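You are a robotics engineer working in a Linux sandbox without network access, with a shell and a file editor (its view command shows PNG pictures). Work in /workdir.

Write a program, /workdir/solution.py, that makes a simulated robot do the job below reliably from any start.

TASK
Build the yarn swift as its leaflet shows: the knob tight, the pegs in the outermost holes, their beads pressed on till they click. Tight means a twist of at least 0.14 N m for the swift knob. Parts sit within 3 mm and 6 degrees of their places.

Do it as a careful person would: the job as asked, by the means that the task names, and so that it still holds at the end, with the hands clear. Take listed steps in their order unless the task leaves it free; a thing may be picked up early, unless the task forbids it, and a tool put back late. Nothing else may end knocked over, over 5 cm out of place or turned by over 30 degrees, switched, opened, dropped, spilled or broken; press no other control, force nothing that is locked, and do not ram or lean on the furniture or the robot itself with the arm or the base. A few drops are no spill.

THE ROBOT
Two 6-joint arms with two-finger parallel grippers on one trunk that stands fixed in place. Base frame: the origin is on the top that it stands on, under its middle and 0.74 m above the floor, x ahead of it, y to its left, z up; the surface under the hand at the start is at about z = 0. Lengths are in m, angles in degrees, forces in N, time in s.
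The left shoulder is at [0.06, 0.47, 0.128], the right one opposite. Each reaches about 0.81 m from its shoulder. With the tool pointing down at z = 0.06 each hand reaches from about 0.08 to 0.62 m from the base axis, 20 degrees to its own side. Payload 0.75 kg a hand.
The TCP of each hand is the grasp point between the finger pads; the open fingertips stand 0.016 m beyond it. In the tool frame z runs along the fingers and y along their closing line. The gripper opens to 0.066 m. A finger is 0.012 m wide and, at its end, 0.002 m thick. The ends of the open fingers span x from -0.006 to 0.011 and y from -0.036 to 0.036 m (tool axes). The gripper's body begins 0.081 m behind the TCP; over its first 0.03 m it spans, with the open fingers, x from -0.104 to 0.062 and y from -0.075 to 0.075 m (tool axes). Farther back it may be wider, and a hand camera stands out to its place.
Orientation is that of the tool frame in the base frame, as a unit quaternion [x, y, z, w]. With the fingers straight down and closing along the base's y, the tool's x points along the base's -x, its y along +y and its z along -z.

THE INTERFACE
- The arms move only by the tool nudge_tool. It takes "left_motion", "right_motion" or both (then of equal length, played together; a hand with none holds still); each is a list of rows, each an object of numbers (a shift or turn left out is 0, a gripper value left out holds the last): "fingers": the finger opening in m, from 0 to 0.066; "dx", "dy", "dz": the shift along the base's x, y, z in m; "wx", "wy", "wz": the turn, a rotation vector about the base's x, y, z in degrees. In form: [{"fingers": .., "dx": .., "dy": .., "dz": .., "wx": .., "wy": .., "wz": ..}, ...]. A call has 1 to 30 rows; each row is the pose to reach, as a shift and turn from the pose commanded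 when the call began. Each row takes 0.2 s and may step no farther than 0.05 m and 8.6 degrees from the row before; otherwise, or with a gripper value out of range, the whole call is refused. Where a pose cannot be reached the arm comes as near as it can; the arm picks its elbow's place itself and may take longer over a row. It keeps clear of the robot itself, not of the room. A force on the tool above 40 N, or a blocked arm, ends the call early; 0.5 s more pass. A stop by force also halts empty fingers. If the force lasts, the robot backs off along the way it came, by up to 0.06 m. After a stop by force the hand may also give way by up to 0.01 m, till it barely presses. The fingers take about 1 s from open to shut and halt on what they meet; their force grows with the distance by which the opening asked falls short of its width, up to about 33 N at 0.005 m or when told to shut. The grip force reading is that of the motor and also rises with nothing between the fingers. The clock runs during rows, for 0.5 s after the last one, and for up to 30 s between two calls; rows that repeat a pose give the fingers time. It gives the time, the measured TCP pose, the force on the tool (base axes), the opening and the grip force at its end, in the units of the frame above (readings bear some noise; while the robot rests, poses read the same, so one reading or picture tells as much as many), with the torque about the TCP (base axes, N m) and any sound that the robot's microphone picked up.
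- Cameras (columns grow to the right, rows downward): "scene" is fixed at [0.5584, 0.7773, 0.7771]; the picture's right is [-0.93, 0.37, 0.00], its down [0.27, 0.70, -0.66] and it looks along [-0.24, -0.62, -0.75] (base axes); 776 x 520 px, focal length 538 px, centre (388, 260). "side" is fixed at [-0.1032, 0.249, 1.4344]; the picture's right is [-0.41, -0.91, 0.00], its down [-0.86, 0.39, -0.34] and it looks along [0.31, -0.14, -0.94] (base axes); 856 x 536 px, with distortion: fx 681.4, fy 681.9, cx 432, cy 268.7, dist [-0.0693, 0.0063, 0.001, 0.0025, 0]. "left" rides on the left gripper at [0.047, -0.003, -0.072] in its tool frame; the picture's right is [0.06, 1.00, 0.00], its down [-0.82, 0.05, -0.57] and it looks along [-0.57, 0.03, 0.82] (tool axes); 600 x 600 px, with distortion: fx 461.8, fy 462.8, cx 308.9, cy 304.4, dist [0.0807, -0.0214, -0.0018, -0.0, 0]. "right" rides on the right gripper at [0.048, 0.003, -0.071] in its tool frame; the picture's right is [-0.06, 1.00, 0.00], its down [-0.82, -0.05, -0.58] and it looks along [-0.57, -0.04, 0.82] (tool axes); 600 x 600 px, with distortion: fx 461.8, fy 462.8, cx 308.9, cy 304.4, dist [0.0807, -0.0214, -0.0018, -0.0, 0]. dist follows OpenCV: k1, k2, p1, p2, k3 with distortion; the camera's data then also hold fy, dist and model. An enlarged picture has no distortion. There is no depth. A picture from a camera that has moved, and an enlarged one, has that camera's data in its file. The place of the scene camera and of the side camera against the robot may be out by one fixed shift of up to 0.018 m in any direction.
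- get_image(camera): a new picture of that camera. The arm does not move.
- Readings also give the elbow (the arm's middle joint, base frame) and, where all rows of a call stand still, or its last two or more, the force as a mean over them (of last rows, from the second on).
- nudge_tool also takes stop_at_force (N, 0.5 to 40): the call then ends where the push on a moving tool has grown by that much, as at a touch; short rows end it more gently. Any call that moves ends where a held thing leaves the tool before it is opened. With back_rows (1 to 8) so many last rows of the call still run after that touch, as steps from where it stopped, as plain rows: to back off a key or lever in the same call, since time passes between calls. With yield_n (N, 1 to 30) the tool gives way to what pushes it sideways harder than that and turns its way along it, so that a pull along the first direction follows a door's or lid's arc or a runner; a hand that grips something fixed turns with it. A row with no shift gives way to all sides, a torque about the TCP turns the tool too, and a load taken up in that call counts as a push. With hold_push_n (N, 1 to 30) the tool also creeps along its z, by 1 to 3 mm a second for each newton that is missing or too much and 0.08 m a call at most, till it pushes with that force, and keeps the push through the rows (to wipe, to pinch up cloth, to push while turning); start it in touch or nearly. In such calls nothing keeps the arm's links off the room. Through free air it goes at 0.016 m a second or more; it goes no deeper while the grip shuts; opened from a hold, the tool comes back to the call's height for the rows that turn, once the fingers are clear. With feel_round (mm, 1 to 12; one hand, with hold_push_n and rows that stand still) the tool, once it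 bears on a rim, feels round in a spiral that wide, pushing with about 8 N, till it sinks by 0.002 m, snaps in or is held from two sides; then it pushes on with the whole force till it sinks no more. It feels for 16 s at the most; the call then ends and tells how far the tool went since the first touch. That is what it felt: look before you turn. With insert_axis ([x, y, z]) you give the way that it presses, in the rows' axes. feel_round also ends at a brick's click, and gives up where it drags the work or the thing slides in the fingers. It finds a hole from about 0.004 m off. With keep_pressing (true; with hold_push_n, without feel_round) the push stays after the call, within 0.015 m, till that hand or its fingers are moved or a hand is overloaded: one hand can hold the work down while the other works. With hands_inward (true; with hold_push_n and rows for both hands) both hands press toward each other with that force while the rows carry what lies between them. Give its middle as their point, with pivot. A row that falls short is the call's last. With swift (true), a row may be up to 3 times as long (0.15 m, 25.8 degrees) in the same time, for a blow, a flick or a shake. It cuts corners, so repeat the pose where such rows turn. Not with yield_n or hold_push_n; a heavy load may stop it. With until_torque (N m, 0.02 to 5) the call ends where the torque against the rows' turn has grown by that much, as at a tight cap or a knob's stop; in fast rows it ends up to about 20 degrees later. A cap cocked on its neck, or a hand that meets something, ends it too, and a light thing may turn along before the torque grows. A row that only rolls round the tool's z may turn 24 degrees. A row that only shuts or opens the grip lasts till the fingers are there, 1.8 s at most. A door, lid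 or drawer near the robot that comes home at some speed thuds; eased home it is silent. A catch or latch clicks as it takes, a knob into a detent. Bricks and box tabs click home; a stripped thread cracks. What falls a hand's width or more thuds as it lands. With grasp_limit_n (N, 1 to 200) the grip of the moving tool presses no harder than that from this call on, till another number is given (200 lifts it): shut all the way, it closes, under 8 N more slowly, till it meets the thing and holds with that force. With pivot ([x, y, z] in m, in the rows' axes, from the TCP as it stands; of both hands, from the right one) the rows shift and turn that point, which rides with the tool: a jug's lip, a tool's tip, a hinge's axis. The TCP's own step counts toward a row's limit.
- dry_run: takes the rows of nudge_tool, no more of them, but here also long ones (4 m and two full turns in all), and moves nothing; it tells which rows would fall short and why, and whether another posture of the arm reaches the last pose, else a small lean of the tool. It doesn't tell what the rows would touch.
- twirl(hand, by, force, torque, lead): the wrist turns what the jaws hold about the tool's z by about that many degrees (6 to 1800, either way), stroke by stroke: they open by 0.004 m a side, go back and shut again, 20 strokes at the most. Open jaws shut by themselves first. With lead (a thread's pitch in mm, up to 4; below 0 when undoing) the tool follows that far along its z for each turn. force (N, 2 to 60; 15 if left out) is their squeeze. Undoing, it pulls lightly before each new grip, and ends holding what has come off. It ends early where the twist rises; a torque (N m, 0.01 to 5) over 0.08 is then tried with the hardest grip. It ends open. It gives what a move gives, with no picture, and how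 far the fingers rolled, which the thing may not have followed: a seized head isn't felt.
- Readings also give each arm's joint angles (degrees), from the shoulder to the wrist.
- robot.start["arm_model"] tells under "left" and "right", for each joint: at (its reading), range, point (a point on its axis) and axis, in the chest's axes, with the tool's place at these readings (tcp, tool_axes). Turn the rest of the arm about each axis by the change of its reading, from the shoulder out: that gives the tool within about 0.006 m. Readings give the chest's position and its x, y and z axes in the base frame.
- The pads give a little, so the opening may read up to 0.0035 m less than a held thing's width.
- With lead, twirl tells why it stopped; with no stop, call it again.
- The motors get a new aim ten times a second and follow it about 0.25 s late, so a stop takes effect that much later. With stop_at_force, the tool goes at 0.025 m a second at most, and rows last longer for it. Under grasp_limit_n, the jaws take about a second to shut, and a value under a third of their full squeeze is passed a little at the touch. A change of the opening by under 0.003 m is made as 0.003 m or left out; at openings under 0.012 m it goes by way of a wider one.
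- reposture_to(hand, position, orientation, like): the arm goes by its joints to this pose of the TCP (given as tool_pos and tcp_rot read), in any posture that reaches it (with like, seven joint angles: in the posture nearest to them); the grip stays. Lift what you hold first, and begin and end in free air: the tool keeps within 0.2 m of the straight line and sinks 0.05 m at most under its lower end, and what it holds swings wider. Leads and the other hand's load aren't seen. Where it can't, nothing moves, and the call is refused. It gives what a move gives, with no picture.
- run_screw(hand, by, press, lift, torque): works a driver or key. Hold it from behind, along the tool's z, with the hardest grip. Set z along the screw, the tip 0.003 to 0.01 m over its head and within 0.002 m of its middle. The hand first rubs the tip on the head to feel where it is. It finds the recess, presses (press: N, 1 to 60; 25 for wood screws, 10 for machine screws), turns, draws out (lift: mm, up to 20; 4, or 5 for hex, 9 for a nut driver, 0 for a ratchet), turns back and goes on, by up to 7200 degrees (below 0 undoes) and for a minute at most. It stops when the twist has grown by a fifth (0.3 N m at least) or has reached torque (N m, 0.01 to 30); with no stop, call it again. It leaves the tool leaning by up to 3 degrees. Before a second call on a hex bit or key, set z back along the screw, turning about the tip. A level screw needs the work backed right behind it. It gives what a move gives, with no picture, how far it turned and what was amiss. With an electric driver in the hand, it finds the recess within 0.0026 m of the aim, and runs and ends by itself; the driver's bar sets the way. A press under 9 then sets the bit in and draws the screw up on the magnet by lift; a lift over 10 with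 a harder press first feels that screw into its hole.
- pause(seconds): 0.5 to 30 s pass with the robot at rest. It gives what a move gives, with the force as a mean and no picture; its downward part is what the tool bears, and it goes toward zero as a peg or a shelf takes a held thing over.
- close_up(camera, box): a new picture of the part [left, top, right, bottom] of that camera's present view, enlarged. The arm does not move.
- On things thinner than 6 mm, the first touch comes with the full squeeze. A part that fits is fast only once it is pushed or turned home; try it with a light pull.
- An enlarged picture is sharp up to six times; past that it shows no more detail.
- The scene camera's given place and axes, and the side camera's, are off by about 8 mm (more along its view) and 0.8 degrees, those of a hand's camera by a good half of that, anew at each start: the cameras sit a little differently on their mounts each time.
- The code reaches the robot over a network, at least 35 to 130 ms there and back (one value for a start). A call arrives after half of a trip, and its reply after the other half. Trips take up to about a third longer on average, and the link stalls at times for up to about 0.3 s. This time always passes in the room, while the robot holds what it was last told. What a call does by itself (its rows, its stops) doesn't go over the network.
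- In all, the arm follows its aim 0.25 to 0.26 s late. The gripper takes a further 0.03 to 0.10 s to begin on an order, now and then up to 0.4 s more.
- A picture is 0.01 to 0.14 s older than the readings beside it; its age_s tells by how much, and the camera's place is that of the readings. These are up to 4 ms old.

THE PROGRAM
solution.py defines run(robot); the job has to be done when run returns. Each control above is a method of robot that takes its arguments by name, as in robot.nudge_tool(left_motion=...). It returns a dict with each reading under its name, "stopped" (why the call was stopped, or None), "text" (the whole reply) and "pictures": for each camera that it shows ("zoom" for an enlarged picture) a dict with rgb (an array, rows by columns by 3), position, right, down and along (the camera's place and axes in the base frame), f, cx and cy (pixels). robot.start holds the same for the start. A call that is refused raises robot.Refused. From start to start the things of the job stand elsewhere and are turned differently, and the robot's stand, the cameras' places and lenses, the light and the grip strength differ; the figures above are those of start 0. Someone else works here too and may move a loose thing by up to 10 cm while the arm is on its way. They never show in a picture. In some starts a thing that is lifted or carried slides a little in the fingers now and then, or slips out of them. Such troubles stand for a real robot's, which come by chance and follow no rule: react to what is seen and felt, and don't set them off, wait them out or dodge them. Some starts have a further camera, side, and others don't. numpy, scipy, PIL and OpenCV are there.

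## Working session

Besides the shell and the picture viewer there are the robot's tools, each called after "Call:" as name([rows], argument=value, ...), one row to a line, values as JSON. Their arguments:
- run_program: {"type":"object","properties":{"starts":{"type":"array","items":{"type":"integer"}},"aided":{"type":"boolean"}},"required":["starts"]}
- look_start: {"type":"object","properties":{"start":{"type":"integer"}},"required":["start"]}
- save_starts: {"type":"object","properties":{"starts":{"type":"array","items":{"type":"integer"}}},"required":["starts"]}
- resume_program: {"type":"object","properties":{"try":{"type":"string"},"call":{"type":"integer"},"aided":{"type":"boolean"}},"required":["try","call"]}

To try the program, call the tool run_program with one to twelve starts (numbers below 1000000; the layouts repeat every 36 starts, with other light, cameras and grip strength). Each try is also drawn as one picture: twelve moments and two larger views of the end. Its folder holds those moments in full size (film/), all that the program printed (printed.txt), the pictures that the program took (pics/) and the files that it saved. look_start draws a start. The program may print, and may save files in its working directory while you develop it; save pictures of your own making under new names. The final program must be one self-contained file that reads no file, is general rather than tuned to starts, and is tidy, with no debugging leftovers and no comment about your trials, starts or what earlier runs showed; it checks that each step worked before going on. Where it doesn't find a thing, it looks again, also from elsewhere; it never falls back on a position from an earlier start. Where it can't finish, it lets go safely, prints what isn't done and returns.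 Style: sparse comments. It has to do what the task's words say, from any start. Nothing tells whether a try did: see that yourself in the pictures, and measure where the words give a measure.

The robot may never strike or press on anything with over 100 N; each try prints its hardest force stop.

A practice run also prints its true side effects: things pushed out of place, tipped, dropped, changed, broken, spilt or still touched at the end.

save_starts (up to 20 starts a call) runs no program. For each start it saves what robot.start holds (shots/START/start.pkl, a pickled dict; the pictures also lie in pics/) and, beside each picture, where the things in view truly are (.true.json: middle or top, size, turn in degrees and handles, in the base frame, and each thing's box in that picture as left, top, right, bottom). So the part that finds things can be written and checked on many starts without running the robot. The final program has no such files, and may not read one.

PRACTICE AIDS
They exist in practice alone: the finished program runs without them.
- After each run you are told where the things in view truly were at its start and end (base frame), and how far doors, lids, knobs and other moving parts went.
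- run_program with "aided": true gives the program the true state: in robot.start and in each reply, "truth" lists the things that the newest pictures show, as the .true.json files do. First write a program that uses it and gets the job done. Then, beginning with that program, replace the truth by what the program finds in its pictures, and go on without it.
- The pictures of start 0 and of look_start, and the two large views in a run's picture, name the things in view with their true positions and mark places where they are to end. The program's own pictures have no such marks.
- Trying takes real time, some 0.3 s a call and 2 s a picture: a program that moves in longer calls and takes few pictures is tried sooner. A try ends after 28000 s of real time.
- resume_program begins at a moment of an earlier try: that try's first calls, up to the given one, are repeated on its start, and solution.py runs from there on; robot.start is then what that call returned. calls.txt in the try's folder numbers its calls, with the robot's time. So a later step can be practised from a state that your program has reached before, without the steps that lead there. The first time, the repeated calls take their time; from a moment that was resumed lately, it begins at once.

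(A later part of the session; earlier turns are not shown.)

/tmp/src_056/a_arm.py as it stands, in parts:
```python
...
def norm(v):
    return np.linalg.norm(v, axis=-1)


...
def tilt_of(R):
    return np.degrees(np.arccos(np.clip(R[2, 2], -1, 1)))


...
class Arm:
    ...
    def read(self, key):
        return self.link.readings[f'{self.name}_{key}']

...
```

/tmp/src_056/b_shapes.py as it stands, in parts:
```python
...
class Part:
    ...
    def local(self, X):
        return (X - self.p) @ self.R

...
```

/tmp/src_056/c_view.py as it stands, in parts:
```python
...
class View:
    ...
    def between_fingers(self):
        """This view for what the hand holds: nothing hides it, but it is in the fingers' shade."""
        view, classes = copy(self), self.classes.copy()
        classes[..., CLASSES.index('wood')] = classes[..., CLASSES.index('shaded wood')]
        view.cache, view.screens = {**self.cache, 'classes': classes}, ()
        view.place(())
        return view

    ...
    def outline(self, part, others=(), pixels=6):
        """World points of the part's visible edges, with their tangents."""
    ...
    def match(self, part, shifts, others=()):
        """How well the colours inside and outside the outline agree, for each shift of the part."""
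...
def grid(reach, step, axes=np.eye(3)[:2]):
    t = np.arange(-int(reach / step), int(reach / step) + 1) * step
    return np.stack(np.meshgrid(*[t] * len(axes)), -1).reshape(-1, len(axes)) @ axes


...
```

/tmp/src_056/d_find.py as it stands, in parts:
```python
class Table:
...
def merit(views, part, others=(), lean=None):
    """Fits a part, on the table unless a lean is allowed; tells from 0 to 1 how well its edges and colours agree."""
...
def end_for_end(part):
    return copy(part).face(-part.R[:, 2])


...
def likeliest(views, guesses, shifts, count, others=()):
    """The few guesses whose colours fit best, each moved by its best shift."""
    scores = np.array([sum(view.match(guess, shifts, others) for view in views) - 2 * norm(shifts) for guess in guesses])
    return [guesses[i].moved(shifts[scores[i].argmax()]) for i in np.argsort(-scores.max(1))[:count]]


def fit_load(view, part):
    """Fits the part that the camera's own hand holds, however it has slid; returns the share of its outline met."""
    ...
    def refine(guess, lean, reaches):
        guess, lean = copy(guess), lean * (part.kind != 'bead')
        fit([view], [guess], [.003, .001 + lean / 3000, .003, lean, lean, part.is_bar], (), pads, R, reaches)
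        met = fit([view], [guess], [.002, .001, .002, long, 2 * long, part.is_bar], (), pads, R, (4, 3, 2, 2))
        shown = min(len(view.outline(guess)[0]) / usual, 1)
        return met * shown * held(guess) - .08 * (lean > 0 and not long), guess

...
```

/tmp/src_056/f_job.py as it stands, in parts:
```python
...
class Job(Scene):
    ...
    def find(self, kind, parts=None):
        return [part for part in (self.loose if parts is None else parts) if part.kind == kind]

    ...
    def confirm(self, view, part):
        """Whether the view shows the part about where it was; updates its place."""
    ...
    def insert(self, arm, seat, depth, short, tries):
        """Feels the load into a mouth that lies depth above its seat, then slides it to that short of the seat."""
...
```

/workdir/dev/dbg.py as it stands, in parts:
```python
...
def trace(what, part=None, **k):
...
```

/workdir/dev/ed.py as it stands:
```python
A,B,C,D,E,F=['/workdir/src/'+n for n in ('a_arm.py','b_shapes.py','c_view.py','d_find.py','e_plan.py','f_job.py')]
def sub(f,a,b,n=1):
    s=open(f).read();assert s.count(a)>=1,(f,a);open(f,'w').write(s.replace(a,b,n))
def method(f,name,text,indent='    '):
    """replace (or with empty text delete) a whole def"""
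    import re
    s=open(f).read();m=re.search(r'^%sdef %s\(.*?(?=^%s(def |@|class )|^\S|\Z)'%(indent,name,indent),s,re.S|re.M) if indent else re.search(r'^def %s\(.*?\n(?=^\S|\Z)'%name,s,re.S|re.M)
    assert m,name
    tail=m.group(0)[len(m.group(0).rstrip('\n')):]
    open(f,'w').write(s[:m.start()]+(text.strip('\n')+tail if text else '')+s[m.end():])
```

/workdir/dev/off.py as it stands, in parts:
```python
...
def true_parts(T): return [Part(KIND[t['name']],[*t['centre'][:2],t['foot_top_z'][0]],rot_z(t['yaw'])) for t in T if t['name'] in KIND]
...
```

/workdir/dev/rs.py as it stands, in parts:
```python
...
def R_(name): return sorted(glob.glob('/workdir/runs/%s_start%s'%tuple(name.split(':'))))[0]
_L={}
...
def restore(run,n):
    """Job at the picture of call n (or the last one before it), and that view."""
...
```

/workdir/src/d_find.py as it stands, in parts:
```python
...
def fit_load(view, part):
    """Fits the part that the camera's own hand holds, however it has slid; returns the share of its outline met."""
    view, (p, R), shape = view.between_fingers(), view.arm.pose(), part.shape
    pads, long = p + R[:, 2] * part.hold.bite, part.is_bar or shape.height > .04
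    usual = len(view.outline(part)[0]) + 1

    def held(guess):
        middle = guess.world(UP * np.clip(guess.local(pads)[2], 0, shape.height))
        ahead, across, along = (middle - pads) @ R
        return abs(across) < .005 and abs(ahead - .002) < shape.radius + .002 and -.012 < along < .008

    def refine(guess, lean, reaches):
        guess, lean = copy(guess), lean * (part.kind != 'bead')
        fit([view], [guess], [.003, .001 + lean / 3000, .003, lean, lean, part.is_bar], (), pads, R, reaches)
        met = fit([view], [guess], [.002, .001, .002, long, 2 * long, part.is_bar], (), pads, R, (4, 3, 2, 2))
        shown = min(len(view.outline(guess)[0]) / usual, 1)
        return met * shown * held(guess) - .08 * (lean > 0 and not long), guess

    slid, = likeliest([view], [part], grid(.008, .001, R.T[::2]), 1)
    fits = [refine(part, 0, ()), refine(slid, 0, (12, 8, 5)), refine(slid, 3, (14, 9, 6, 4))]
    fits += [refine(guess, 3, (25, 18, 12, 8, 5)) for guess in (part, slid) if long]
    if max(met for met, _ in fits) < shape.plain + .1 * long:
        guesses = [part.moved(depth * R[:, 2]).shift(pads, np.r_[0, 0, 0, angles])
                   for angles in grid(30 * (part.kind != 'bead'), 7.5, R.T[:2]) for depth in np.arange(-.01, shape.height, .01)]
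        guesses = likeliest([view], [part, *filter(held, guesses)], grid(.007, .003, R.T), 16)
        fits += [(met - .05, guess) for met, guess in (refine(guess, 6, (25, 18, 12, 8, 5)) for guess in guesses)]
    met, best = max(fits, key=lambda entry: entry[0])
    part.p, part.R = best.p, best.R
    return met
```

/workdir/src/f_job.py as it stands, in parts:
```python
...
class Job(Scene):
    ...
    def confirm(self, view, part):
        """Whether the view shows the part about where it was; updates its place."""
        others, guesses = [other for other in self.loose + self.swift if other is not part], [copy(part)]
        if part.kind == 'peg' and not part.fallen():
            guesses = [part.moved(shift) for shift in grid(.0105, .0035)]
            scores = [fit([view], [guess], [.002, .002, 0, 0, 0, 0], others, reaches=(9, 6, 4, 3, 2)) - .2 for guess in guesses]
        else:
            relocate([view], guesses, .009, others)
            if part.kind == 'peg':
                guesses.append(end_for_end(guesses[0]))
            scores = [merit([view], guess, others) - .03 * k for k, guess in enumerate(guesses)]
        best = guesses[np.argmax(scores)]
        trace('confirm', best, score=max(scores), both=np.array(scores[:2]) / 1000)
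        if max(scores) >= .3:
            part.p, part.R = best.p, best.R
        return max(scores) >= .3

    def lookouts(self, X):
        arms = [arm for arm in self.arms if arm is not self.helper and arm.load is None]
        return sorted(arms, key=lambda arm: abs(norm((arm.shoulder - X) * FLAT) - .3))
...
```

```bash
cd /workdir; sed -n 110,430p src/a_arm.py; cat dev/rs.py
```

```text
class Link:
    """The robot, with its newest readings and what it has heard."""

    def __init__(self, robot):
        self.robot, self.readings, self.sounds, self.adrift = robot, robot.start, '', {'left', 'right'}

    def call(self, name, **arguments):
        try:
            reply = getattr(self.robot, name)(**arguments)
        except self.robot.Refused as refusal:
            raise Failed(f'{name} was refused: {refusal}')
        if reply.get('stopped'):
            self.adrift = {'left', 'right'}
        if 'left_tool_pos' in reply:
            self.readings = reply
        self.sounds += ' ' + str(reply.get('heard') or '')
        return reply


class Arm:
    UPPER, FORE, HAND = np.array([.0596, 0, .3]), .3, .1998
    LOW = np.array([-170, -90, 20, -165, 8, -170])
    HIGH = np.array([170, 68, 168, 165, 123, 170])
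    FRICTION = np.array([.3, .55, .45, .2, .15, .33])
    # Spread of the errors: joint zeros, camera turn and shift, base shift and turn.
    ERRORS = np.r_[1.5, 1, 1, 4, 3, 4, [.4] * 3, [.004] * 3, [.006] * 3, [.5] * 3]

    def __init__(self, link, name):
        self.link, self.name = link, name
        start = link.readings
        model, picture = start['arm_model'][name], start['pictures'][name]
        self.shoulder = np.add(start['chest position'], model['point'][1])
        self.base = np.vstack([ball_ring(self.shoulder * FLAT + .05 * UP, .09, .03), [*self.shoulder, .055]])
        self.side = 1 if name == 'right' else -1
        p, R = np.array(self.read('tool_pos')), Rotation.from_quat(self.read('tcp_rot')).as_matrix()
        self.mount = R.T @ (picture['position'] - p), R.T @ camera_axes(picture)
        self.errors, self.known = np.zeros(18), (None, None)
        self.command = self.joints()
        self.load = self.offset = self.load_axes = self.table_colour = None

    def read(self, key):
        return self.link.readings[f'{self.name}_{key}']

    def chain(self, q):
        """Nominal elbow, wrist, TCP and tool axes."""
        R = rot_z(q[0]) @ rot_y(q[1])
        elbow = self.shoulder + R @ self.UPPER
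        R = R @ rot_y(q[2])
        wrist = elbow + R[:, 2] * self.FORE
        R = R @ rot_z(q[3]) @ rot_y(q[4]) @ rot_z(q[5])
        return elbow, wrist, wrist + R[:, 2] * self.HAND, R

    def unchain(self, p, R):
        w = p - R[:, 2] * self.HAND - self.shoulder
        upper, bend = norm(self.UPPER), np.arctan2(self.UPPER[0], self.UPPER[2])
        e = np.arccos(np.clip((w @ w - upper ** 2 - self.FORE ** 2) / (2 * upper * self.FORE), -1, 1))
        lift = np.arctan2(norm(w[:2]), w[2]) - np.arctan2(self.FORE * np.sin(e), upper + self.FORE * np.cos(e))
        q = np.degrees([np.arctan2(w[1], w[0]), lift - bend, e + bend])
        M = (rot_z(q[0]) @ rot_y(q[1] + q[2])).T @ R
        return np.r_[q, bearing(M[:, 2]), tilt_of(M), bearing(M[2] * [-1, 1, 1])]

    def joints(self):
        """The joint readings, made finer by the reading of the tool's position."""
        if self.known[0] is not self.link.readings:
            q = np.delete(self.read('joint angles'), 2) * [self.side, 1, 1, self.side, 1, self.side]
            p = self.chain(q)[2]
            J = np.array([self.chain(q + d)[2] - p for d in np.eye(6) / 10]).T * 10
            self.known = self.link.readings, q + J.T @ np.linalg.solve(J @ J.T + 2e-6 * np.eye(3), self.read('tool_pos') - p)
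        return self.known[1].copy()

    def pose(self, q=None, errors=None):
        """The true TCP and tool axes at these joint readings."""
        e = self.errors if errors is None else errors
        p, R = self.chain((self.joints() if q is None else q) + e[:6])[2:]
        B = turn(e[15:])
        return B @ (p - self.shoulder) + self.shoulder + e[12:15], B @ R

    def camera(self, q, errors=None):
        e = self.errors if errors is None else errors
        p, R = self.pose(q, e)
        return p + R @ (self.mount[0] + e[9:12]), R @ turn(e[6:9]) @ self.mount[1]

    def solve(self, p, R):
        e = self.errors
        B = turn(e[15:])
        return self.unchain(B.T @ (p - self.shoulder - e[12:15]) + self.shoulder, B.T @ R) - e[:6]

    def slack(self, q):
        return min((q - self.LOW).min(), (self.HIGH - q).min())

    def point(self, offset, q=None):
        p, R = self.pose(q)
        return p + R @ offset

    def rates(self, offset):
        """How a point of the hand moves per degree of each joint."""
        q = self.joints()
        return np.array([self.point(offset, q + d) - self.point(offset, q - d) for d in np.eye(6) / 2]).T

    def sag(self, q):
        return np.array([0, 2 * norm((self.chain(q)[1] - self.shoulder)[:2]), .5, 0, 0, 0])

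    def play(self, commands, fingers=None, **options):
        """Sends joint commands as rows; returns why the motion was stopped, if it was."""
        for first in range(0, len(commands), 30):
            p0, R0 = self.chain(self.command)[2:]
            rows = []
            for q in commands[first:first + 30]:
                p, R = self.chain(q)[2:]
                rows.append(dict(zip(('dx', 'dy', 'dz', 'wx', 'wy', 'wz'), np.r_[p - p0, turn_of(R @ R0.T)].tolist())))
                if fingers is not None:
                    rows[-1]['fingers'] = float(np.clip(fingers, 0, OPEN))
            stopped = self.link.call('nudge_tool', **{self.name + '_motion': rows}, **options)['stopped']
            self.command = self.joints() if stopped else q.copy()
            if stopped:
                return stopped
        return None

    def run(self, commands, fingers=None):
        stopped = self.play(commands, fingers)
        if stopped:
            raise Failed(f'the {self.name} arm was stopped: {stopped}')

    def push(self, goal, rows):
        self.run(np.linspace(self.command, goal, max(rows, len(self.bridge(self.command, goal))) + 1)[1:])

    def grip(self, opening):
        self.play([self.command], opening)
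        return self.gap()

    def sync(self):
        """Ties the commanded pose to the measured one; only in free air."""
        q = self.joints()
        q = q - self.sag(q)
        p, R = self.chain(q)[2:]
        try:
            self.link.call('reposture_to', hand=self.name, position=p.tolist(),
                           orientation=Rotation.from_matrix(R).as_quat().tolist())
        except Failed:
            return
        self.command = q
        self.link.adrift.discard(self.name)

    def line(self, q, p, R=None):
        """Joints along the straight way from the joints q to a pose."""
        p0, R0 = self.pose(q)
        w = turn_of(R @ R0.T) if R is not None else np.zeros(3)
        n = int(max(norm(p - p0) / .012, norm(w) / 4)) + 1
        way = [self.solve(p0 + (p - p0) * t, turn(w * t) @ R0) for t in np.arange(1, n + 1) / n]
        return [q] + [np.clip(s, self.LOW - 2, self.HIGH + 2) for s in way]

    def follow(self, legs, speed=.035, fingers=None):
        """Runs through legs of joint waypoints, leading each joint by its friction and sag."""
        rows = [legs[0][0]]
        for leg in legs:
            leg = np.array(leg)
            poses = [self.chain(q)[2:] for q in leg]
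            steps = [max(norm(b[0] - a[0]) / speed, tilt_between(a[1], b[1]) / 7, abs(d).max() / 7, 1e-6)
                     for a, b, d in zip(poses, poses[1:], np.diff(leg, axis=0))]
            gone = np.r_[0, np.cumsum(steps)]
            n = int(gone[-1] + 1.7)
            marks = np.minimum(np.arange(1, n + 1) / (n - .7), 1) * gone[-1]
            rows += list(np.array([np.interp(marks, gone, joint) for joint in leg.T]).T)
        lead = self.command + self.sag(rows[0]) - rows[0]
        commands = [self.command]
        for a, b in zip(rows, rows[1:]):
            lead = np.clip(lead + 4 * (b - a), -self.FRICTION, self.FRICTION)
            commands += self.bridge(commands[-1], b + lead - self.sag(b))
        self.run(commands[1:], fingers)

    def bridge(self, a, b):
        """Rows from one command to the next within the limits of a step."""
        (p0, R0), (p1, R1) = self.chain(a)[2:], self.chain(b)[2:]
        n = int(max(norm(p1 - p0) / .046, tilt_between(R0, R1) / 8.2)) + 1
        return list(np.linspace(a, b, n + 1)[1:])

    def move(self, p, R=None, speed=.012, fingers=None):
        self.follow([self.line(self.joints(), np.asarray(p, float), R)], speed, fingers)

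    def reach(self, offset, X, R, tolerance, mask=1):
        """Brings a point of the hand to X, aiming beyond it by what it fell short."""
        p = self.pose()[0]
        for _ in range(3):
            miss = (X - self.point(offset)) * mask
            if norm(miss) > tolerance:
                p = p + miss
                self.move(p, R, .008)

    def rise(self, height, speed=.02):
        self.move(self.pose()[0] + height * UP, speed=speed)

    def back_off(self, distance):
        self.move(self.point(-distance * UP))

    def nudge(self, offset, shift, rows=2):
        """Shifts a point of the hand a little, by the three joints that do so most finely."""
        q, step = self.joints(), np.zeros(6)
        step[[1, 3, 4]] = np.linalg.solve(self.rates(offset)[:, [1, 3, 4]], shift)
        self.push(q - self.sag(q) + (abs(step) > .08) * (.9 * step + self.FRICTION * np.sign(step)), rows)

    def settle(self, offset, X, tolerance=.0007, in_height=.0012, tries=4):
        for _ in range(tries):
            miss = X - self.point(offset)
            miss[2] *= abs(miss[2]) > in_height
            if norm(miss) < tolerance:
                return
            self.nudge(offset, miss)
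        if self.point(offset)[2] > X[2] + in_height:
            # Something is in the way below: take the weight off it.
            self.nudge(offset, .0005 * UP)

    def press(self, depth, rows=3):
        """Leans on what lies below, as hard as if to sink by that depth."""
        q, goal = self.joints(), self.command.copy()
        step = depth / -self.rates(np.zeros(3))[2, 1]
        goal[1] = q[1] + step + self.FRICTION[1] * np.sign(step) - self.sag(q)[1]
        self.push(goal, rows)

    def relax(self):
        self.push(self.joints() - self.sag(self.joints()), 2)

    def rub(self, offset, X, tries, drop=.002):
        """Slides a point of the load over a rim towards X, pressing lightly; tells whether it dropped in."""
        drag, last = .0015, None
        for k in range(tries):
            q, P, rates = self.joints(), self.point(offset), self.rates(offset)
            if P[2] < X[2] - drop:
                break
            miss, touching = (X - P)[:2], P[2] < X[2] + .002
            if last is not None:
                went = (P - last[0])[:2] @ last[1] / (last[1] @ last[1])
                drag = np.clip(drag + .001 * (went < .4) - .0007 * (went > 1.6), .0005, .005)
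            if touching and norm(miss) < .0007:
                miss = .001 * heading(137 * k)[:2]
            last = (P, miss) if touching else None
            lean = np.linalg.solve(rates[:2, 3:5], miss * (1 + drag / norm(miss) if touching else .5))
            goal = self.command.copy()
            goal[3:5] = lean + (q[3:5] + self.FRICTION[3:5] * np.clip(lean / .15, -1, 1) if touching else goal[3:5])
            goal[1] = q[1] + (X[2] - P[2] - .0035) / rates[2, 1] + self.FRICTION[1] - self.sag(q)[1]
            self.push(goal, 5)
        return self.point(offset)[2] < X[2] - drop

    def peck(self, offset, X):
        """Lets a point of the load down through X with a few newtons at most; tells whether it sank in."""
        stalls, P = 0, self.point(offset)
        for _ in range(8):
            if stalls == 2 or P[2] < X[2] - .0045:
                break
            self.nudge(offset, (X - P) * FLAT * (P[2] > X[2]) - .0035 * UP)
            last, P = P, self.point(offset)
            trace('peck', miss=P - X)
            stalls += P[2] > max(last[2] - .0019, X[2] - .003)
        return P[2] < X[2] - .003

    def roll(self, angle, step=22, **options):
        """Turns about the tool's z, clockwise from above; returns why it was stopped, if it was."""
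        return self.play(np.linspace(self.command, self.command + np.eye(6)[5] * angle, int(abs(angle) / step) + 2)[1:], **options)

    def take(self, part):
        p, R = self.pose()
        self.load, self.offset, self.load_axes = part, (part.p - p) @ R, R.T @ part.R

    def carry(self):
        if self.load:
            p, R = self.pose()
            self.load.p, self.load.R = p + R @ self.offset, R @ self.load_axes

    def middle(self):
        """The middle of the load, in tool axes."""
        return self.offset + self.load_axes[:, 2] * self.load.shape.height / 2

    def load_balls(self):
        balls = self.load.shape.balls()
        return np.c_[balls[:, :3] @ self.load_axes.T + self.offset, balls[:, 3]]

    def lowest(self, q):
        """The height of the fingertips, or of the load if that is lower."""
        p, R = self.pose(q)
        balls = np.vstack([[0, 0, .016, 0], self.load_balls() if self.load else np.zeros((0, 4))])
        return p[2] + (balls[:, :3] @ R[2] - balls[:, 3]).min()

    def gap(self):
        return round(self.read('finger_gap'), 3)

    def holds(self):
        return self.load is not None and .004 < self.gap() < self.load.hold.width + .012

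    def slid(self):
        """How far the load has slid from between the pads."""
        hold = self.load.hold
        return norm((self.offset + self.load_axes[:, 2] * hold.height - hold.bite * UP)[self.load.is_bar:])

    def balls(self):
        """The arm with its load, as an obstacle."""
        q = self.joints()
        (p, R), (elbow, wrist) = self.pose(), self.chain(q + self.errors[:6])[:2]
        P = np.vstack([np.stack(np.meshgrid(*[np.linspace(a, b, int((b - a) / .025) + 2) for a, b in zip(*box)]), -1).reshape(-1, 3)
                       for box in zip(*hand_boxes(self.gap()))])
        self.carry()
        return np.vstack([np.c_[P @ R.T + p, np.full(len(P), .005)], self.base, ball_line(elbow, wrist, .04, 8),
                          ball_line(self.shoulder, elbow, .045, 8), self.load.balls() if self.load else np.zeros((0, 4))])

    def clearance(self, q, gap, balls, loaded=False):
        """How near the arm would come to the balls, to the table or to itself."""
        (p, R), (low, high) = self.pose(q), hand_boxes(gap)
        elbow, wrist, p0, R0 = self.chain(q)
        room = (segment_distance(balls[:, :3], *self.chain(q + self.errors[:6])[:2]) - balls[:, 3]).min() - .04
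        above = p[2] + np.minimum(low * R[2], high * R[2])[-4:].sum(1).min()
        own = np.vstack([self.base, ball_line(self.shoulder, elbow, .04, 8), ball_line(elbow, .7 * wrist + .3 * elbow, .015, 8)])
        balls = balls[norm(balls[:, :3] - p + .06 * R[:, 2]) < .25 + balls[:, 3]]
        P = np.vstack([(balls[:, :3] - p) @ R, (own[:, :3] - p0) @ R0])
        distance = norm(np.maximum(np.maximum(low - P[:, None], P[:, None] - high), 0)).min(1)
        if loaded:
            held = self.load_balls()
            distance = np.minimum(distance, (cdist(P, held[:, :3]) - held[:, 3]).min(1))
        distance -= np.r_[balls[:, 3], own[:, 3]]
        return min(room, above, distance[:-8].min(), 5 * distance[-8:].min())
from off import *
import off
off.trace=lambda *a,**k:None
def R_(name): return sorted(glob.glob('/workdir/runs/%s_start%s'%tuple(name.split(':'))))[0]
_L={}
def log(run):
    if run not in _L:
        L=readlog(run);_L[run]=L[:1]+[('pad',{},{'pictures':{},'n':-1},'')]*(L[1][2]['n']-1)+L[1:]
    return _L[run]
def setstate(J,st):
    P=[Part(*p) for p in st['parts']];J.swift,J.loose=P[:st['nswift']],P[st['nswift']:];J.foot=P[0] if P else None
    J.pegs={k:P[i] for k,i in st['pegs'].items()};J.beads={k:P[i] for k,i in st['beads'].items()}
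    for a in J.arms:
        a.errors,a.command,l,a.offset,a.load_axes,a.table_colour,a.mount=st['arms'][a.name];a.load=None if l is None else P[l]
        if st['helper']==a.name:J.helper=a
def restore(run,n):
    """Job at the picture of call n (or the last one before it), and that view."""
    L=log(run)
    class Rb: start=L[0][2]
    J=Job(Rb);e=[l for l in L[1:n+1] if l[2]['pictures']][-1];d=e[2]
    J.link.readings=[l[2] for l in L[:d['n']+1] if 'left_tool_pos' in l[2]][-1];setstate(J,d['state'])
    if os.path.exists(run+'/end.pkl'):
        t,J.fixed,_=pickle.load(open(run+'/end.pkl','rb'));J.table=Table.__new__(Table);J.table.__dict__=t
    J.link.call=lambda name,**k:{'pictures':{k['camera']:picture(d)}}
    v=J.look([a for a in J.arms if a.name==e[1]['camera']][0]);v.truth=d.get('truth');v.n=d['n'];return J,v
if __name__=='__main__':
    ims=[];lab=[];size=450;raw=False
    for a in sys.argv[1:]:
        if ':' in a: run=R_(a)
        elif a=='raw': raw=True
        elif a[0]=='s': size=int(a[1:])
        else:
            J,v=restore(run,int(a));ims.append(v.rgb[:,:,::-1] if raw else draw(v,J.swift+J.loose));lab.append('%s %d %s'%(run[-11:],v.n,v.arm.name))
    mosaic(ims,'/workdir/view/m.png',min(len(ims),1800//size),size,size,lab)
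```

```bash
cd /workdir; cat > /tmp/e1.py <<'EOF'
import sys
sys.path.insert(0,'dev')
from ed import *
sub(F,'''            if part.kind == 'peg':
                guesses.append(end_for_end(guesses[0]))
            scores = [merit([view], guess, others) - .03 * k for k, guess in enumerate(guesses)]
        best = guesses[np.argmax(scores)]
        trace('confirm', best, score=max(scores), both=np.array(scores[:2]) / 1000)
        if max(scores) >= .3:
            part.p, part.R = best.p, best.R
        return max(scores) >= .3
''','''            if part.kind == 'peg':
                guesses.append(end_for_end(guesses[0]))
            if part.is_bar:
                guesses += likeliest([view], guesses, grid(.11, .002, part.R.T[:1]), 1, others)
            scores = [merit([view], guess, others) - .03 * k for k, guess in enumerate(guesses)]
        best, seen = guesses[np.argmax(scores)], max(scores) >= (.5 if part.is_bar and tilt_of(part.R) < 1 else .3)
        trace('confirm', best, score=max(scores), both=np.array(scores[:2]) / 1000)
        if seen:
            part.p, part.R = best.p, best.R
        return seen
''')
sub(D,'''    fits += [refine(guess, 3, (25, 18, 12, 8, 5)) for guess in (part, slid) if long]
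''','''    fits += [refine(guess, 3, (25, 18, 12, 8, 5)) for guess in (part, slid) if long]
    if part.is_bar:
        far, = likeliest([view], [slid], grid(.07, .002, part.R.T[:1]), 1)
        fits.append(refine(far, 3, (14, 9, 6, 4)))
''')
EOF
python3 /tmp/e1.py; grep -n "def grid" -A8 src/*.py; grep -n "def match" -A22 src/c_view.py; python3 dev/build.py; cat dev/off.py | head -40
```

```text
src/c_view.py:195:def grid(reach, step, axes=np.eye(3)[:2]):
src/c_view.py-196-    t = np.arange(-int(reach / step), int(reach / step) + 1) * step
src/c_view.py-197-    return np.stack(np.meshgrid(*[t] * len(axes)), -1).reshape(-1, len(axes)) @ axes
src/c_view.py-198-
src/c_view.py-199-
src/c_view.py-200-def spot_foot(view):
src/c_view.py-201-    """The foot as this one view places it, whatever the calibration, or None."""
src/c_view.py-202-    green = view.classes[..., CLASSES.index('green')] > 100
src/c_view.py-203-    green = cv2.morphologyEx(np.uint8(green & view.free), cv2.MORPH_OPEN, np.ones((5, 5)))
144:    def match(self, part, shifts, others=()):
145-        """How well the colours inside and outside the outline agree, for each shift of the part."""
146-        eye = part.local(self.p)
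147-        P, T = part.shape.edges(eye, max(part.shape.radius / 14, .003))
148-        aside = unit(np.cross(T, P - eye)) * max(.0022, 2.2 * norm(eye) / self.f[0])
149-        P = np.vstack([P + aside, P - aside])
150-        rays = unit(P - eye)
151-        depth = part.shape.entry(eye, rays)
152-        on = np.isfinite(depth)
153-        P[on] = eye + rays[on] * depth[on, None]
154-        rim = np.tile(on[:len(T)] != on[len(T):], 2)
155-        rim &= (part.kind != 'foot') | (P[:, 2] < .015)
156-        P, on = P[rim], on[rim]
157-        X = part.world(P)
158-        u = self.project(X + shifts[:, None])
159-        seen = self.at(self.free, u) & ~self.hidden(X, set(others) - {part})
160-        i = np.clip(np.rint(u), 0, self.size - 1).astype(int)
161-        agree = self.classes[i[..., 1], i[..., 0], part.shape.paint(P)] / 255 * seen
162-        inner, outer = (agree[:, m].sum(1) / np.maximum(seen[:, m].sum(1), .45 * m.sum() + 1) for m in (on, ~on))
163-        return inner - outer
164-
165-
166-def robust(offsets, weights, scale):
2522 lines
import sys,glob,pickle,time,os
sys.path.insert(0,'/workdir/dev')
for f in sorted(glob.glob('/workdir/src/*.py')): exec(compile(open(f).read(),f,'exec'))
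from mos import mosaic
np.set_printoptions(precision=4,suppress=True,linewidth=200)
KIND={'swift foot':'foot','turned column':'column','bearing ring':'ring','brass collar':'collar','teal swift arm':'teal arm','orange swift arm':'orange arm','swift peg':'peg','swift knob':'knob','peg bead':'bead'}
def true_parts(T): return [Part(KIND[t['name']],[*t['centre'][:2],t['foot_top_z'][0]],rot_z(t['yaw'])) for t in T if t['name'] in KIND]
def readlog(run):
    LOG=pickle.load(open(run+'/log.pkl','rb'));fs=sorted((f for f in glob.glob(run+'/pics/*.png') if not f.split('/')[-1].startswith('000_')),key=lambda f:int(f.split('/')[-1].split('_')[0]))
    L=[l for l in LOG[1:] if l[2]['pictures']];fs=fs[len(fs)-len(L):]
    for l,f in zip(L,fs): l[2]['file']=f
    return LOG
def picture(d):
    pic=dict(list(d['pictures'].values())[0]);pic['rgb']=cv2.imread(d['file'])[:,:,::-1].copy();return pic
def views(run):
    LOG=readlog(run)
    class Rb: start=LOG[0][2]
    link=Link(Rb);arms={n:Arm(link,n) for n in('left','right')};V=[];T={}
    for name,kw,d,tag in LOG[1:]:
        if 'left_tool_pos' in d: link.readings=d
        if d['pictures']:
            v=View(arms[kw['camera']],picture(d));v.tag=tag;v.n=d['n'];v.truth=d.get('truth');V.append(v)
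            for t in d.get('truth',[]): T.setdefault((t['name'],tuple(t['centre'])),t)
    return list(arms.values()),V,list(T.values())
def draw(v,parts,mask=True):
    im=v.rgb[:,:,::-1].copy()
    if mask: cv2.drawContours(im,cv2.findContours(np.uint8(v.free),cv2.RETR_LIST,cv2.CHAIN_APPROX_NONE)[0],-1,(255,0,255),1)
    for o in parts:
        for q in v.project(v.outline(o,parts,5)[0]): cv2.circle(im,(int(q[0]*16),int(q[1]*16)),10,(0,0,255),-1,cv2.LINE_AA,4)
    return im
```

```bash
cd /workdir; grep -n "confirm.*arm" runs/057_start115/trace.txt | head -20; sed -n 1,12p dev/t28.py
```

```text
58:147 219s confirm teal arm [333.4,187.6,0.0] err[-1.6,1.6,0.0] tilt0/0.0 score=0.90 both=[0.9]
73:171 246s confirm orange arm [390.3,248.9,0.0] err[-60.7,7.9,0.0] tilt0/0.0 score=0.33 both=[0.3]
74:173 248s confirm orange arm [390.2,248.8,0.0] err[-60.8,7.8,0.0] tilt0/0.0 score=0.34 both=[0.3]
98:260 364s confirm orange arm [259.4,259.8,0.0] err[-59.6,17.8,0.0] tilt0/0.0 score=0.34 both=[0.3]
99:262 366s confirm orange arm [259.2,260.1,0.0] err[-59.8,18.1,0.0] tilt0/0.0 score=0.33 both=[0.3]
123:353 488s confirm orange arm [265.9,255.4,0.0] err[-17.1,52.4,-7.0] tilt8/0.0 score=0.10 both=[0.1]
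125:357 494s confirm orange arm [282.4,198.7,0.0] err[-0.6,-4.3,-7.0] tilt8/0.0 score=0.29 both=[0.3]
127:361 501s confirm orange arm [282.3,202.1,16.0] err[-0.7,-0.9,-7.0] tilt8/180.0 score=0.20 both=[0.2]
129:365 507s confirm orange arm [282.1,198.8,16.0] err[-0.9,-4.2,-7.0] tilt8/180.0 score=0.29 both=[0.3]
131:374 530s confirm orange arm [279.9,203.0,5.8] err[-2.1,0.6,-1.3] tilt8/8.5 score=0.86 both=[0.9]
from rs import *
import re,collections
pos=collections.defaultdict(list);neg=collections.defaultdict(list)
def score(J,v,part):
    guess, others = copy(part), [o for o in J.loose + J.swift if o is not part]
    lean, is_bead = 1.5 * (part.kind == 'peg'), part.kind == 'bead'
    if is_bead: relocate([v], [guess], .008, others, .001)
    met = fit([v], [guess], [.001, .001, .001, lean, lean, part.is_bar], others, reaches=(10, 7, 4, 2.5, 2))
    return round(float(met),2),round(float(v.match(guess,np.zeros((1,3)),others)[0]),2)
for run in sorted(glob.glob('/workdir/runs/05[134]_*')+glob.glob('/workdir/runs/049_*')):
    T=open(run+'/trace.txt').read().split('\n')
    for i,l in enumerate(T):
```

```bash
cd /workdir/dev; cat > t30.py <<'EOF'
from rs import *
import re,collections,off
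out=[]
def tr(*a,**k): out.append((a,k))
off.trace=tr
runs=sorted(glob.glob('/workdir/runs/057_*'))+sorted(glob.glob('/workdir/runs/054_*'))
for run in runs:
    T=open(run+'/trace.txt').read().split('\n');row=[]
    for l in T:
        m=re.match(r'(\d+) \d+s (confirm|load) (teal|orange) arm .*?(score|met)=([\d.]+)',l)
        if not m: continue
        n,what,kind=int(m[1]),m[2],m[3]+' arm'
        if what=='confirm' and m[4]=='met': continue
        J,v=restore(run,n);part=J.find(kind,J.loose+J.swift)[0];was=part.p.copy()
        t0=time.time()
        if what=='confirm':
            ok=J.confirm(v,part);s=out[-1][1]['score']
        else:
            s=fit_load(v,part);ok=s>.35
        tp=[t for t in true_parts(v.truth or []) if t.kind==kind]
        e=norm((tp[0].p-part.p)[:2])*1000 if tp else -1
        row.append('%d %s %s->%.2f e%.0f'%(n,what[0],m[5],s,e))
    print(run[-12:],' | '.join(row),flush=True)
    rs_=_L.clear() if False else None
    import rs; rs._L.clear()
EOF
time python3 t30.py
```

```text
057_start105 188 c 0.88->0.88 e4 | 193 l 0.89->0.89 e5 | 196 l 0.92->0.92 e6 | 210 l 0.92->0.92 e7 | 216 c 0.93->0.93 e3 | 220 l 0.85->0.85 e3 | 223 l 0.81->0.81 e7 | 231 l 0.87->0.87 e7
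057_start106 158 c 0.84->0.84 e6 | 163 l 0.90->0.90 e5 | 166 l 0.93->0.93 e4 | 177 l 0.95->0.95 e4 | 183 c 0.85->0.85 e6 | 187 l 0.88->0.88 e5 | 190 l 0.83->0.83 e3 | 194 l 0.82->0.82 e3
057_start107 146 c 0.93->0.93 e7 | 151 l 0.94->0.94 e7 | 154 l 0.94->0.94 e1 | 161 l 0.94->0.94 e1 | 167 c 0.96->0.96 e4 | 172 l 0.86->0.86 e4 | 175 l 0.80->0.80 e1 | 182 l 0.78->0.78 e1
057_start108 166 c 0.98->0.98 e2 | 170 l 0.94->0.94 e3 | 173 l 0.92->0.92 e2 | 181 l 0.95->0.95 e2 | 187 c 0.95->0.95 e2 | 192 l 0.89->0.89 e2 | 195 l 0.88->0.88 e2 | 206 l 0.86->0.86 e2
057_start110 165 c 0.93->0.93 e1 | 169 l 0.95->0.95 e2 | 172 l 0.91->0.91 e2 | 182 l 0.94->0.94 e2 | 188 c 0.97->0.97 e2 | 192 l 0.89->0.89 e1 | 195 l 0.90->0.90 e2 | 199 l 0.87->0.87 e2
057_start111 154 c 0.90->0.90 e3 | 161 l 0.92->0.92 e3 | 164 l 0.90->0.90 e3 | 173 l 0.89->0.89 e3 | 179 c 0.95->0.95 e2 | 183 l 0.86->0.86 e2 | 186 l 0.91->0.91 e4 | 195 l 0.89->0.89 e4
057_start112 139 c 0.90->0.90 e4 | 144 l 0.94->0.94 e4 | 147 l 0.94->0.94 e3 | 152 l 0.95->0.95 e3 | 158 c 0.97->0.97 e3 | 163 l 0.83->0.83 e3 | 166 l 0.87->0.87 e2 | 173 l 0.89->0.89 e2
057_start113 183 c 0.91->0.91 e4 | 188 l 0.82->0.82 e3 | 191 l 0.92->0.92 e4 | 197 l 0.89->0.89 e4 | 203 c 0.94->0.94 e3 | 207 l 0.82->0.82 e3 | 210 l 0.86->0.86 e4 | 214 l 0.91->0.91 e4
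057_start114 188 c 0.88->0.88 e2 | 192 l 0.92->0.92 e2 | 195 l 0.89->0.89 e2 | 204 l 0.89->0.89 e2 | 210 c 0.97->0.97 e1 | 214 l 0.88->0.88 e2 | 217 l 0.85->0.85 e2 | 225 l 0.87->0.87 e1
057_start115 147 c 0.90->0.90 e2 | 153 l 0.92->0.92 e3 | 156 l 0.92->0.92 e3 | 165 l 0.93->0.93 e3 | 171 c 0.33->0.45 e54 | 173 c 0.34->0.80 e2 | 177 l 0.71->0.71 e61 | 180 l 0.76->0.76 e11 | 196 l 0.75->0.75 e58 | 212 l 0.75->0.75 e55 | 228 l 0.76->0.76 e56 | 252 l 0.76->0.76 e61 | 255 l 0.75->0.75 e60 | 260 c 0.34->0.88 e3 | 262 c 0.33->0.91 e3 | 266 l 0.70->0.70 e61 | 269 l 0.75->0.75 e72 | 285 l 0.73->0.73 e64 | 301 l 0.74->0.74 e65 | 317 l 0.75->0.75 e57 | 341 l 0.73->0.73 e59 | 344 l 0.76->0.76 e59 | 353 c 0.10->0.16 e58 | 357 c 0.29->0.29 e2 | 361 c 0.20->0.20 e2 | 365 c 0.29->0.29 e1 | 374 c 0.86->0.86 e3 | 381 l 0.78->0.78 e3 | 384 l 0.86->0.86 e3 | 390 l 0.80->0.80 e3
057_start116 147 c 0.96->0.96 e4 | 151 l 0.88->0.88 e4 | 154 l 0.86->0.86 e5 | 166 l 0.85->0.85 e5 | 172 c 0.95->0.95 e3 | 176 l 0.89->0.89 e4 | 179 l 0.88->0.88 e5 | 188 l 0.88->0.88 e5
057_start117 154 c 0.97->0.97 e3 | 158 l 0.95->0.95 e2 | 161 l 0.94->0.94 e2 | 166 l 0.95->0.95 e2 | 172 c 0.90->0.90 e4 | 176 l 0.90->0.90 e4 | 179 l 0.80->0.80 e2 | 183 l 0.80->0.80 e2
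054_start100 186 c 0.92->0.92 e5 | 190 l 0.86->0.86 e5 | 193 l 0.94->0.94 e5 | 203 l 0.95->0.95 e5 | 209 c 0.88->0.88 e6 | 213 l 0.85->0.85 e7 | 216 l 0.85->0.85 e4 | 220 l 0.86->0.86 e5
054_start101 173 c 0.96->0.96 e3 | 177 l 0.91->0.91 e2 | 180 l 0.89->0.89 e2 | 188 l 0.92->0.92 e2 | 194 c 0.92->0.92 e4 | 198 l 0.91->0.91 e4 | 202 l 0.87->0.87 e2 | 210 l 0.89->0.89 e2
054_start102 157 c 0.92->0.92 e12 | 162 l 0.93->0.93 e12 | 165 l 0.82->0.82 e7 | 175 l 0.79->0.79 e8 | 181 c 0.93->0.93 e13 | 185 l 0.88->0.88 e14 | 188 l 0.88->0.88 e7 | 197 l 0.87->0.87 e7
054_start103 161 c 0.95->0.95 e3 | 165 l 0.93->0.93 e3 | 168 l 0.93->0.93 e2 | 174 l 0.91->0.91 e3 | 180 c 0.96->0.96 e3 | 184 l 0.85->0.85 e3 | 187 l 0.88->0.88 e2 | 191 l 0.90->0.90 e2
054_start104 143 c 0.97->0.97 e5 | 149 l 0.91->0.91 e6 | 152 l 0.92->0.92 e5 | 162 l 0.93->0.93 e5 | 168 c 0.95->0.95 e6 | 172 l 0.91->0.91 e6 | 175 l 0.92->0.92 e5 | 180 l 0.90->0.90 e5
/054_start95 141 c 0.76->0.76 e2 | 145 l 0.94->0.94 e3 | 148 l 0.91->0.91 e4 | 156 l 0.93->0.93 e4 | 162 c 0.85->0.85 e2 | 167 l 0.85->0.85 e2 | 170 l 0.84->0.84 e3 | 175 l 0.85->0.85 e3
/054_start96 155 c 0.91->0.91 e3 | 159 l 0.92->0.92 e2 | 162 l 0.95->0.95 e2 | 168 l 0.93->0.93 e2 | 174 c 0.95->0.95 e4 | 178 l 0.83->0.83 e3 | 181 l 0.81->0.81 e2 | 186 l 0.77->0.77 e2
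/054_start97 149 c 0.93->0.93 e11 | 153 l 0.95->0.95 e11 | 156 l 0.95->0.95 e9 | 165 l 0.94->0.94 e9 | 171 c 0.63->0.63 e14 | 175 l 0.88->0.88 e12 | 178 l 0.86->0.86 e8 | 183 l 0.86->0.86 e8
/054_start98 161 c 0.86->0.86 e3 | 165 l 0.93->0.93 e3 | 168 l 0.92->0.92 e3 | 174 l 0.88->0.88 e3 | 180 c 0.96->0.96 e3 | 184 l 0.81->0.81 e4 | 188 l 0.87->0.87 e3 | 193 l 0.86->0.86 e3
/054_start99 145 c 0.91->0.91 e3 | 150 l 0.94->0.94 e3 | 153 l 0.96->0.96 e4 | 162 l 0.95->0.95 e4 | 169 c 0.82->0.82 e5 | 173 l 0.89->0.89 e4 | 176 l 0.90->0.90 e5 | 185 l 0.91->0.91 e5
real	1m7.916s
user	1m5.172s
sys	0m2.774s
```

```bash
cd /workdir/dev; python3 rs.py 057:115 171 177 196 266; cat > t31.py <<'EOF'
from rs import *
for n in 177,196,266,285:
    J,v=restore(R_('057:115'),n);part=J.find('orange arm')[0];w=v.between_fingers()
    sh=grid(.07,.01,part.R.T[:1]);print(n,np.round(w.match(part,sh),2))
    tp=[t for t in true_parts(v.truth) if t.kind==part.kind][0];print('  true along',part.local(tp.p))
EOF
python3 t31.py
```

```text
177 [0.84 0.97 0.68 0.45 0.29 0.23 0.32 0.42 0.38 0.32 0.47 0.65 0.84 0.75 0.64]
  true along [-0.0613  0.002  -0.    ]
196 [0.61 0.76 0.81 0.64 0.43 0.28 0.35 0.34 0.32 0.32 0.32 0.35 0.54 0.76 0.76]
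  true along [-0.0544 -0.0033 -0.0011]
266 [0.84 0.98 0.68 0.38 0.3  0.26 0.33 0.4  0.38 0.33 0.55 0.65 0.84 0.75 0.57]
  true along [-0.0622  0.0008  0.    ]
285 [0.44 0.34 0.26 0.22 0.23 0.18 0.12 0.08 0.02 0.23 0.43 0.46 0.37 0.2  0.26]
  true along [-0.0704 -0.0025 -0.0404]
```

View /workdir/view/m.png

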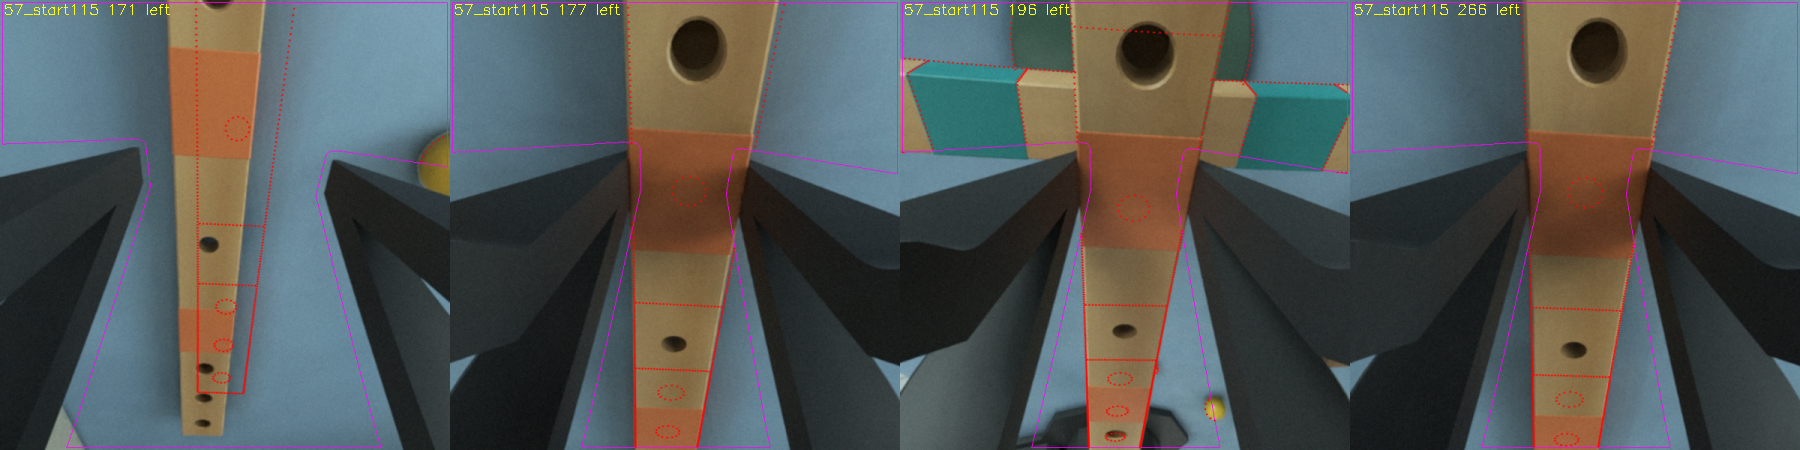

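```bash
cd /workdir; cat > /tmp/e2.py <<'EOF'
import sys
sys.path.insert(0,'dev')
from ed import *
sub(D,'''    if part.is_bar:
        far, = likeliest([view], [slid], grid(.07, .002, part.R.T[:1]), 1)
        fits.append(refine(far, 3, (14, 9, 6, 4)))
''','')
sub(D,'''    usual = len(view.outline(part)[0]) + 1
''','''    if part.is_bar:
        # The edges say little about where along its length a bar is held; its bands do.
        shifts = grid(.08, .004, part.R.T[:1])
        scores = view.match(part, shifts) + .3 * (norm(shifts) == 0)
        part.p = part.p + shifts[scores.argmax()]
    usual = len(view.outline(part)[0]) + 1
''')
EOF
python3 /tmp/e2.py; cd dev; sed -i "s#^runs=.*#runs=sorted(glob.glob('/workdir/runs/05[0-7]_*'))#" t30.py; sed -i "s#row.append('%d %s %s->%.2f e%.0f'%(n,what\[0\],m\[5\],s,e))#N[what]+=1\n        if abs(s-float(m[5]))>.03 or (what=='confirm' and ok!=(float(m[5])>=.3)): row.append('%d %s %s->%.2f e%.0f'%(n,what[0],m[5],s,e))#; s#^out=\[\]#out=[];N=collections.Counter()#; s#    print(run\[-12:\],#    if row: print(run[-12:],#" t30.py; echo "print(N)" >> t30.py; time python3 t30.py
```

```text
057_start115 171 c 0.33->0.45 e54 | 173 c 0.34->0.80 e2 | 177 l 0.71->0.81 e2 | 196 l 0.75->0.91 e3 | 212 l 0.75->0.89 e3 | 228 l 0.76->0.92 e3 | 252 l 0.76->0.88 e3 | 255 l 0.75->0.87 e2 | 260 c 0.34->0.88 e3 | 262 c 0.33->0.91 e3 | 266 l 0.70->0.81 e2 | 269 l 0.75->0.89 e2 | 301 l 0.74->0.52 e2 | 317 l 0.75->0.42 e1 | 341 l 0.73->0.40 e4 | 344 l 0.76->0.42 e5 | 353 c 0.10->0.16 e58
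Counter({'load': 302, 'confirm': 105})
real	2m21.253s
user	2m15.468s
sys	0m5.189s
```

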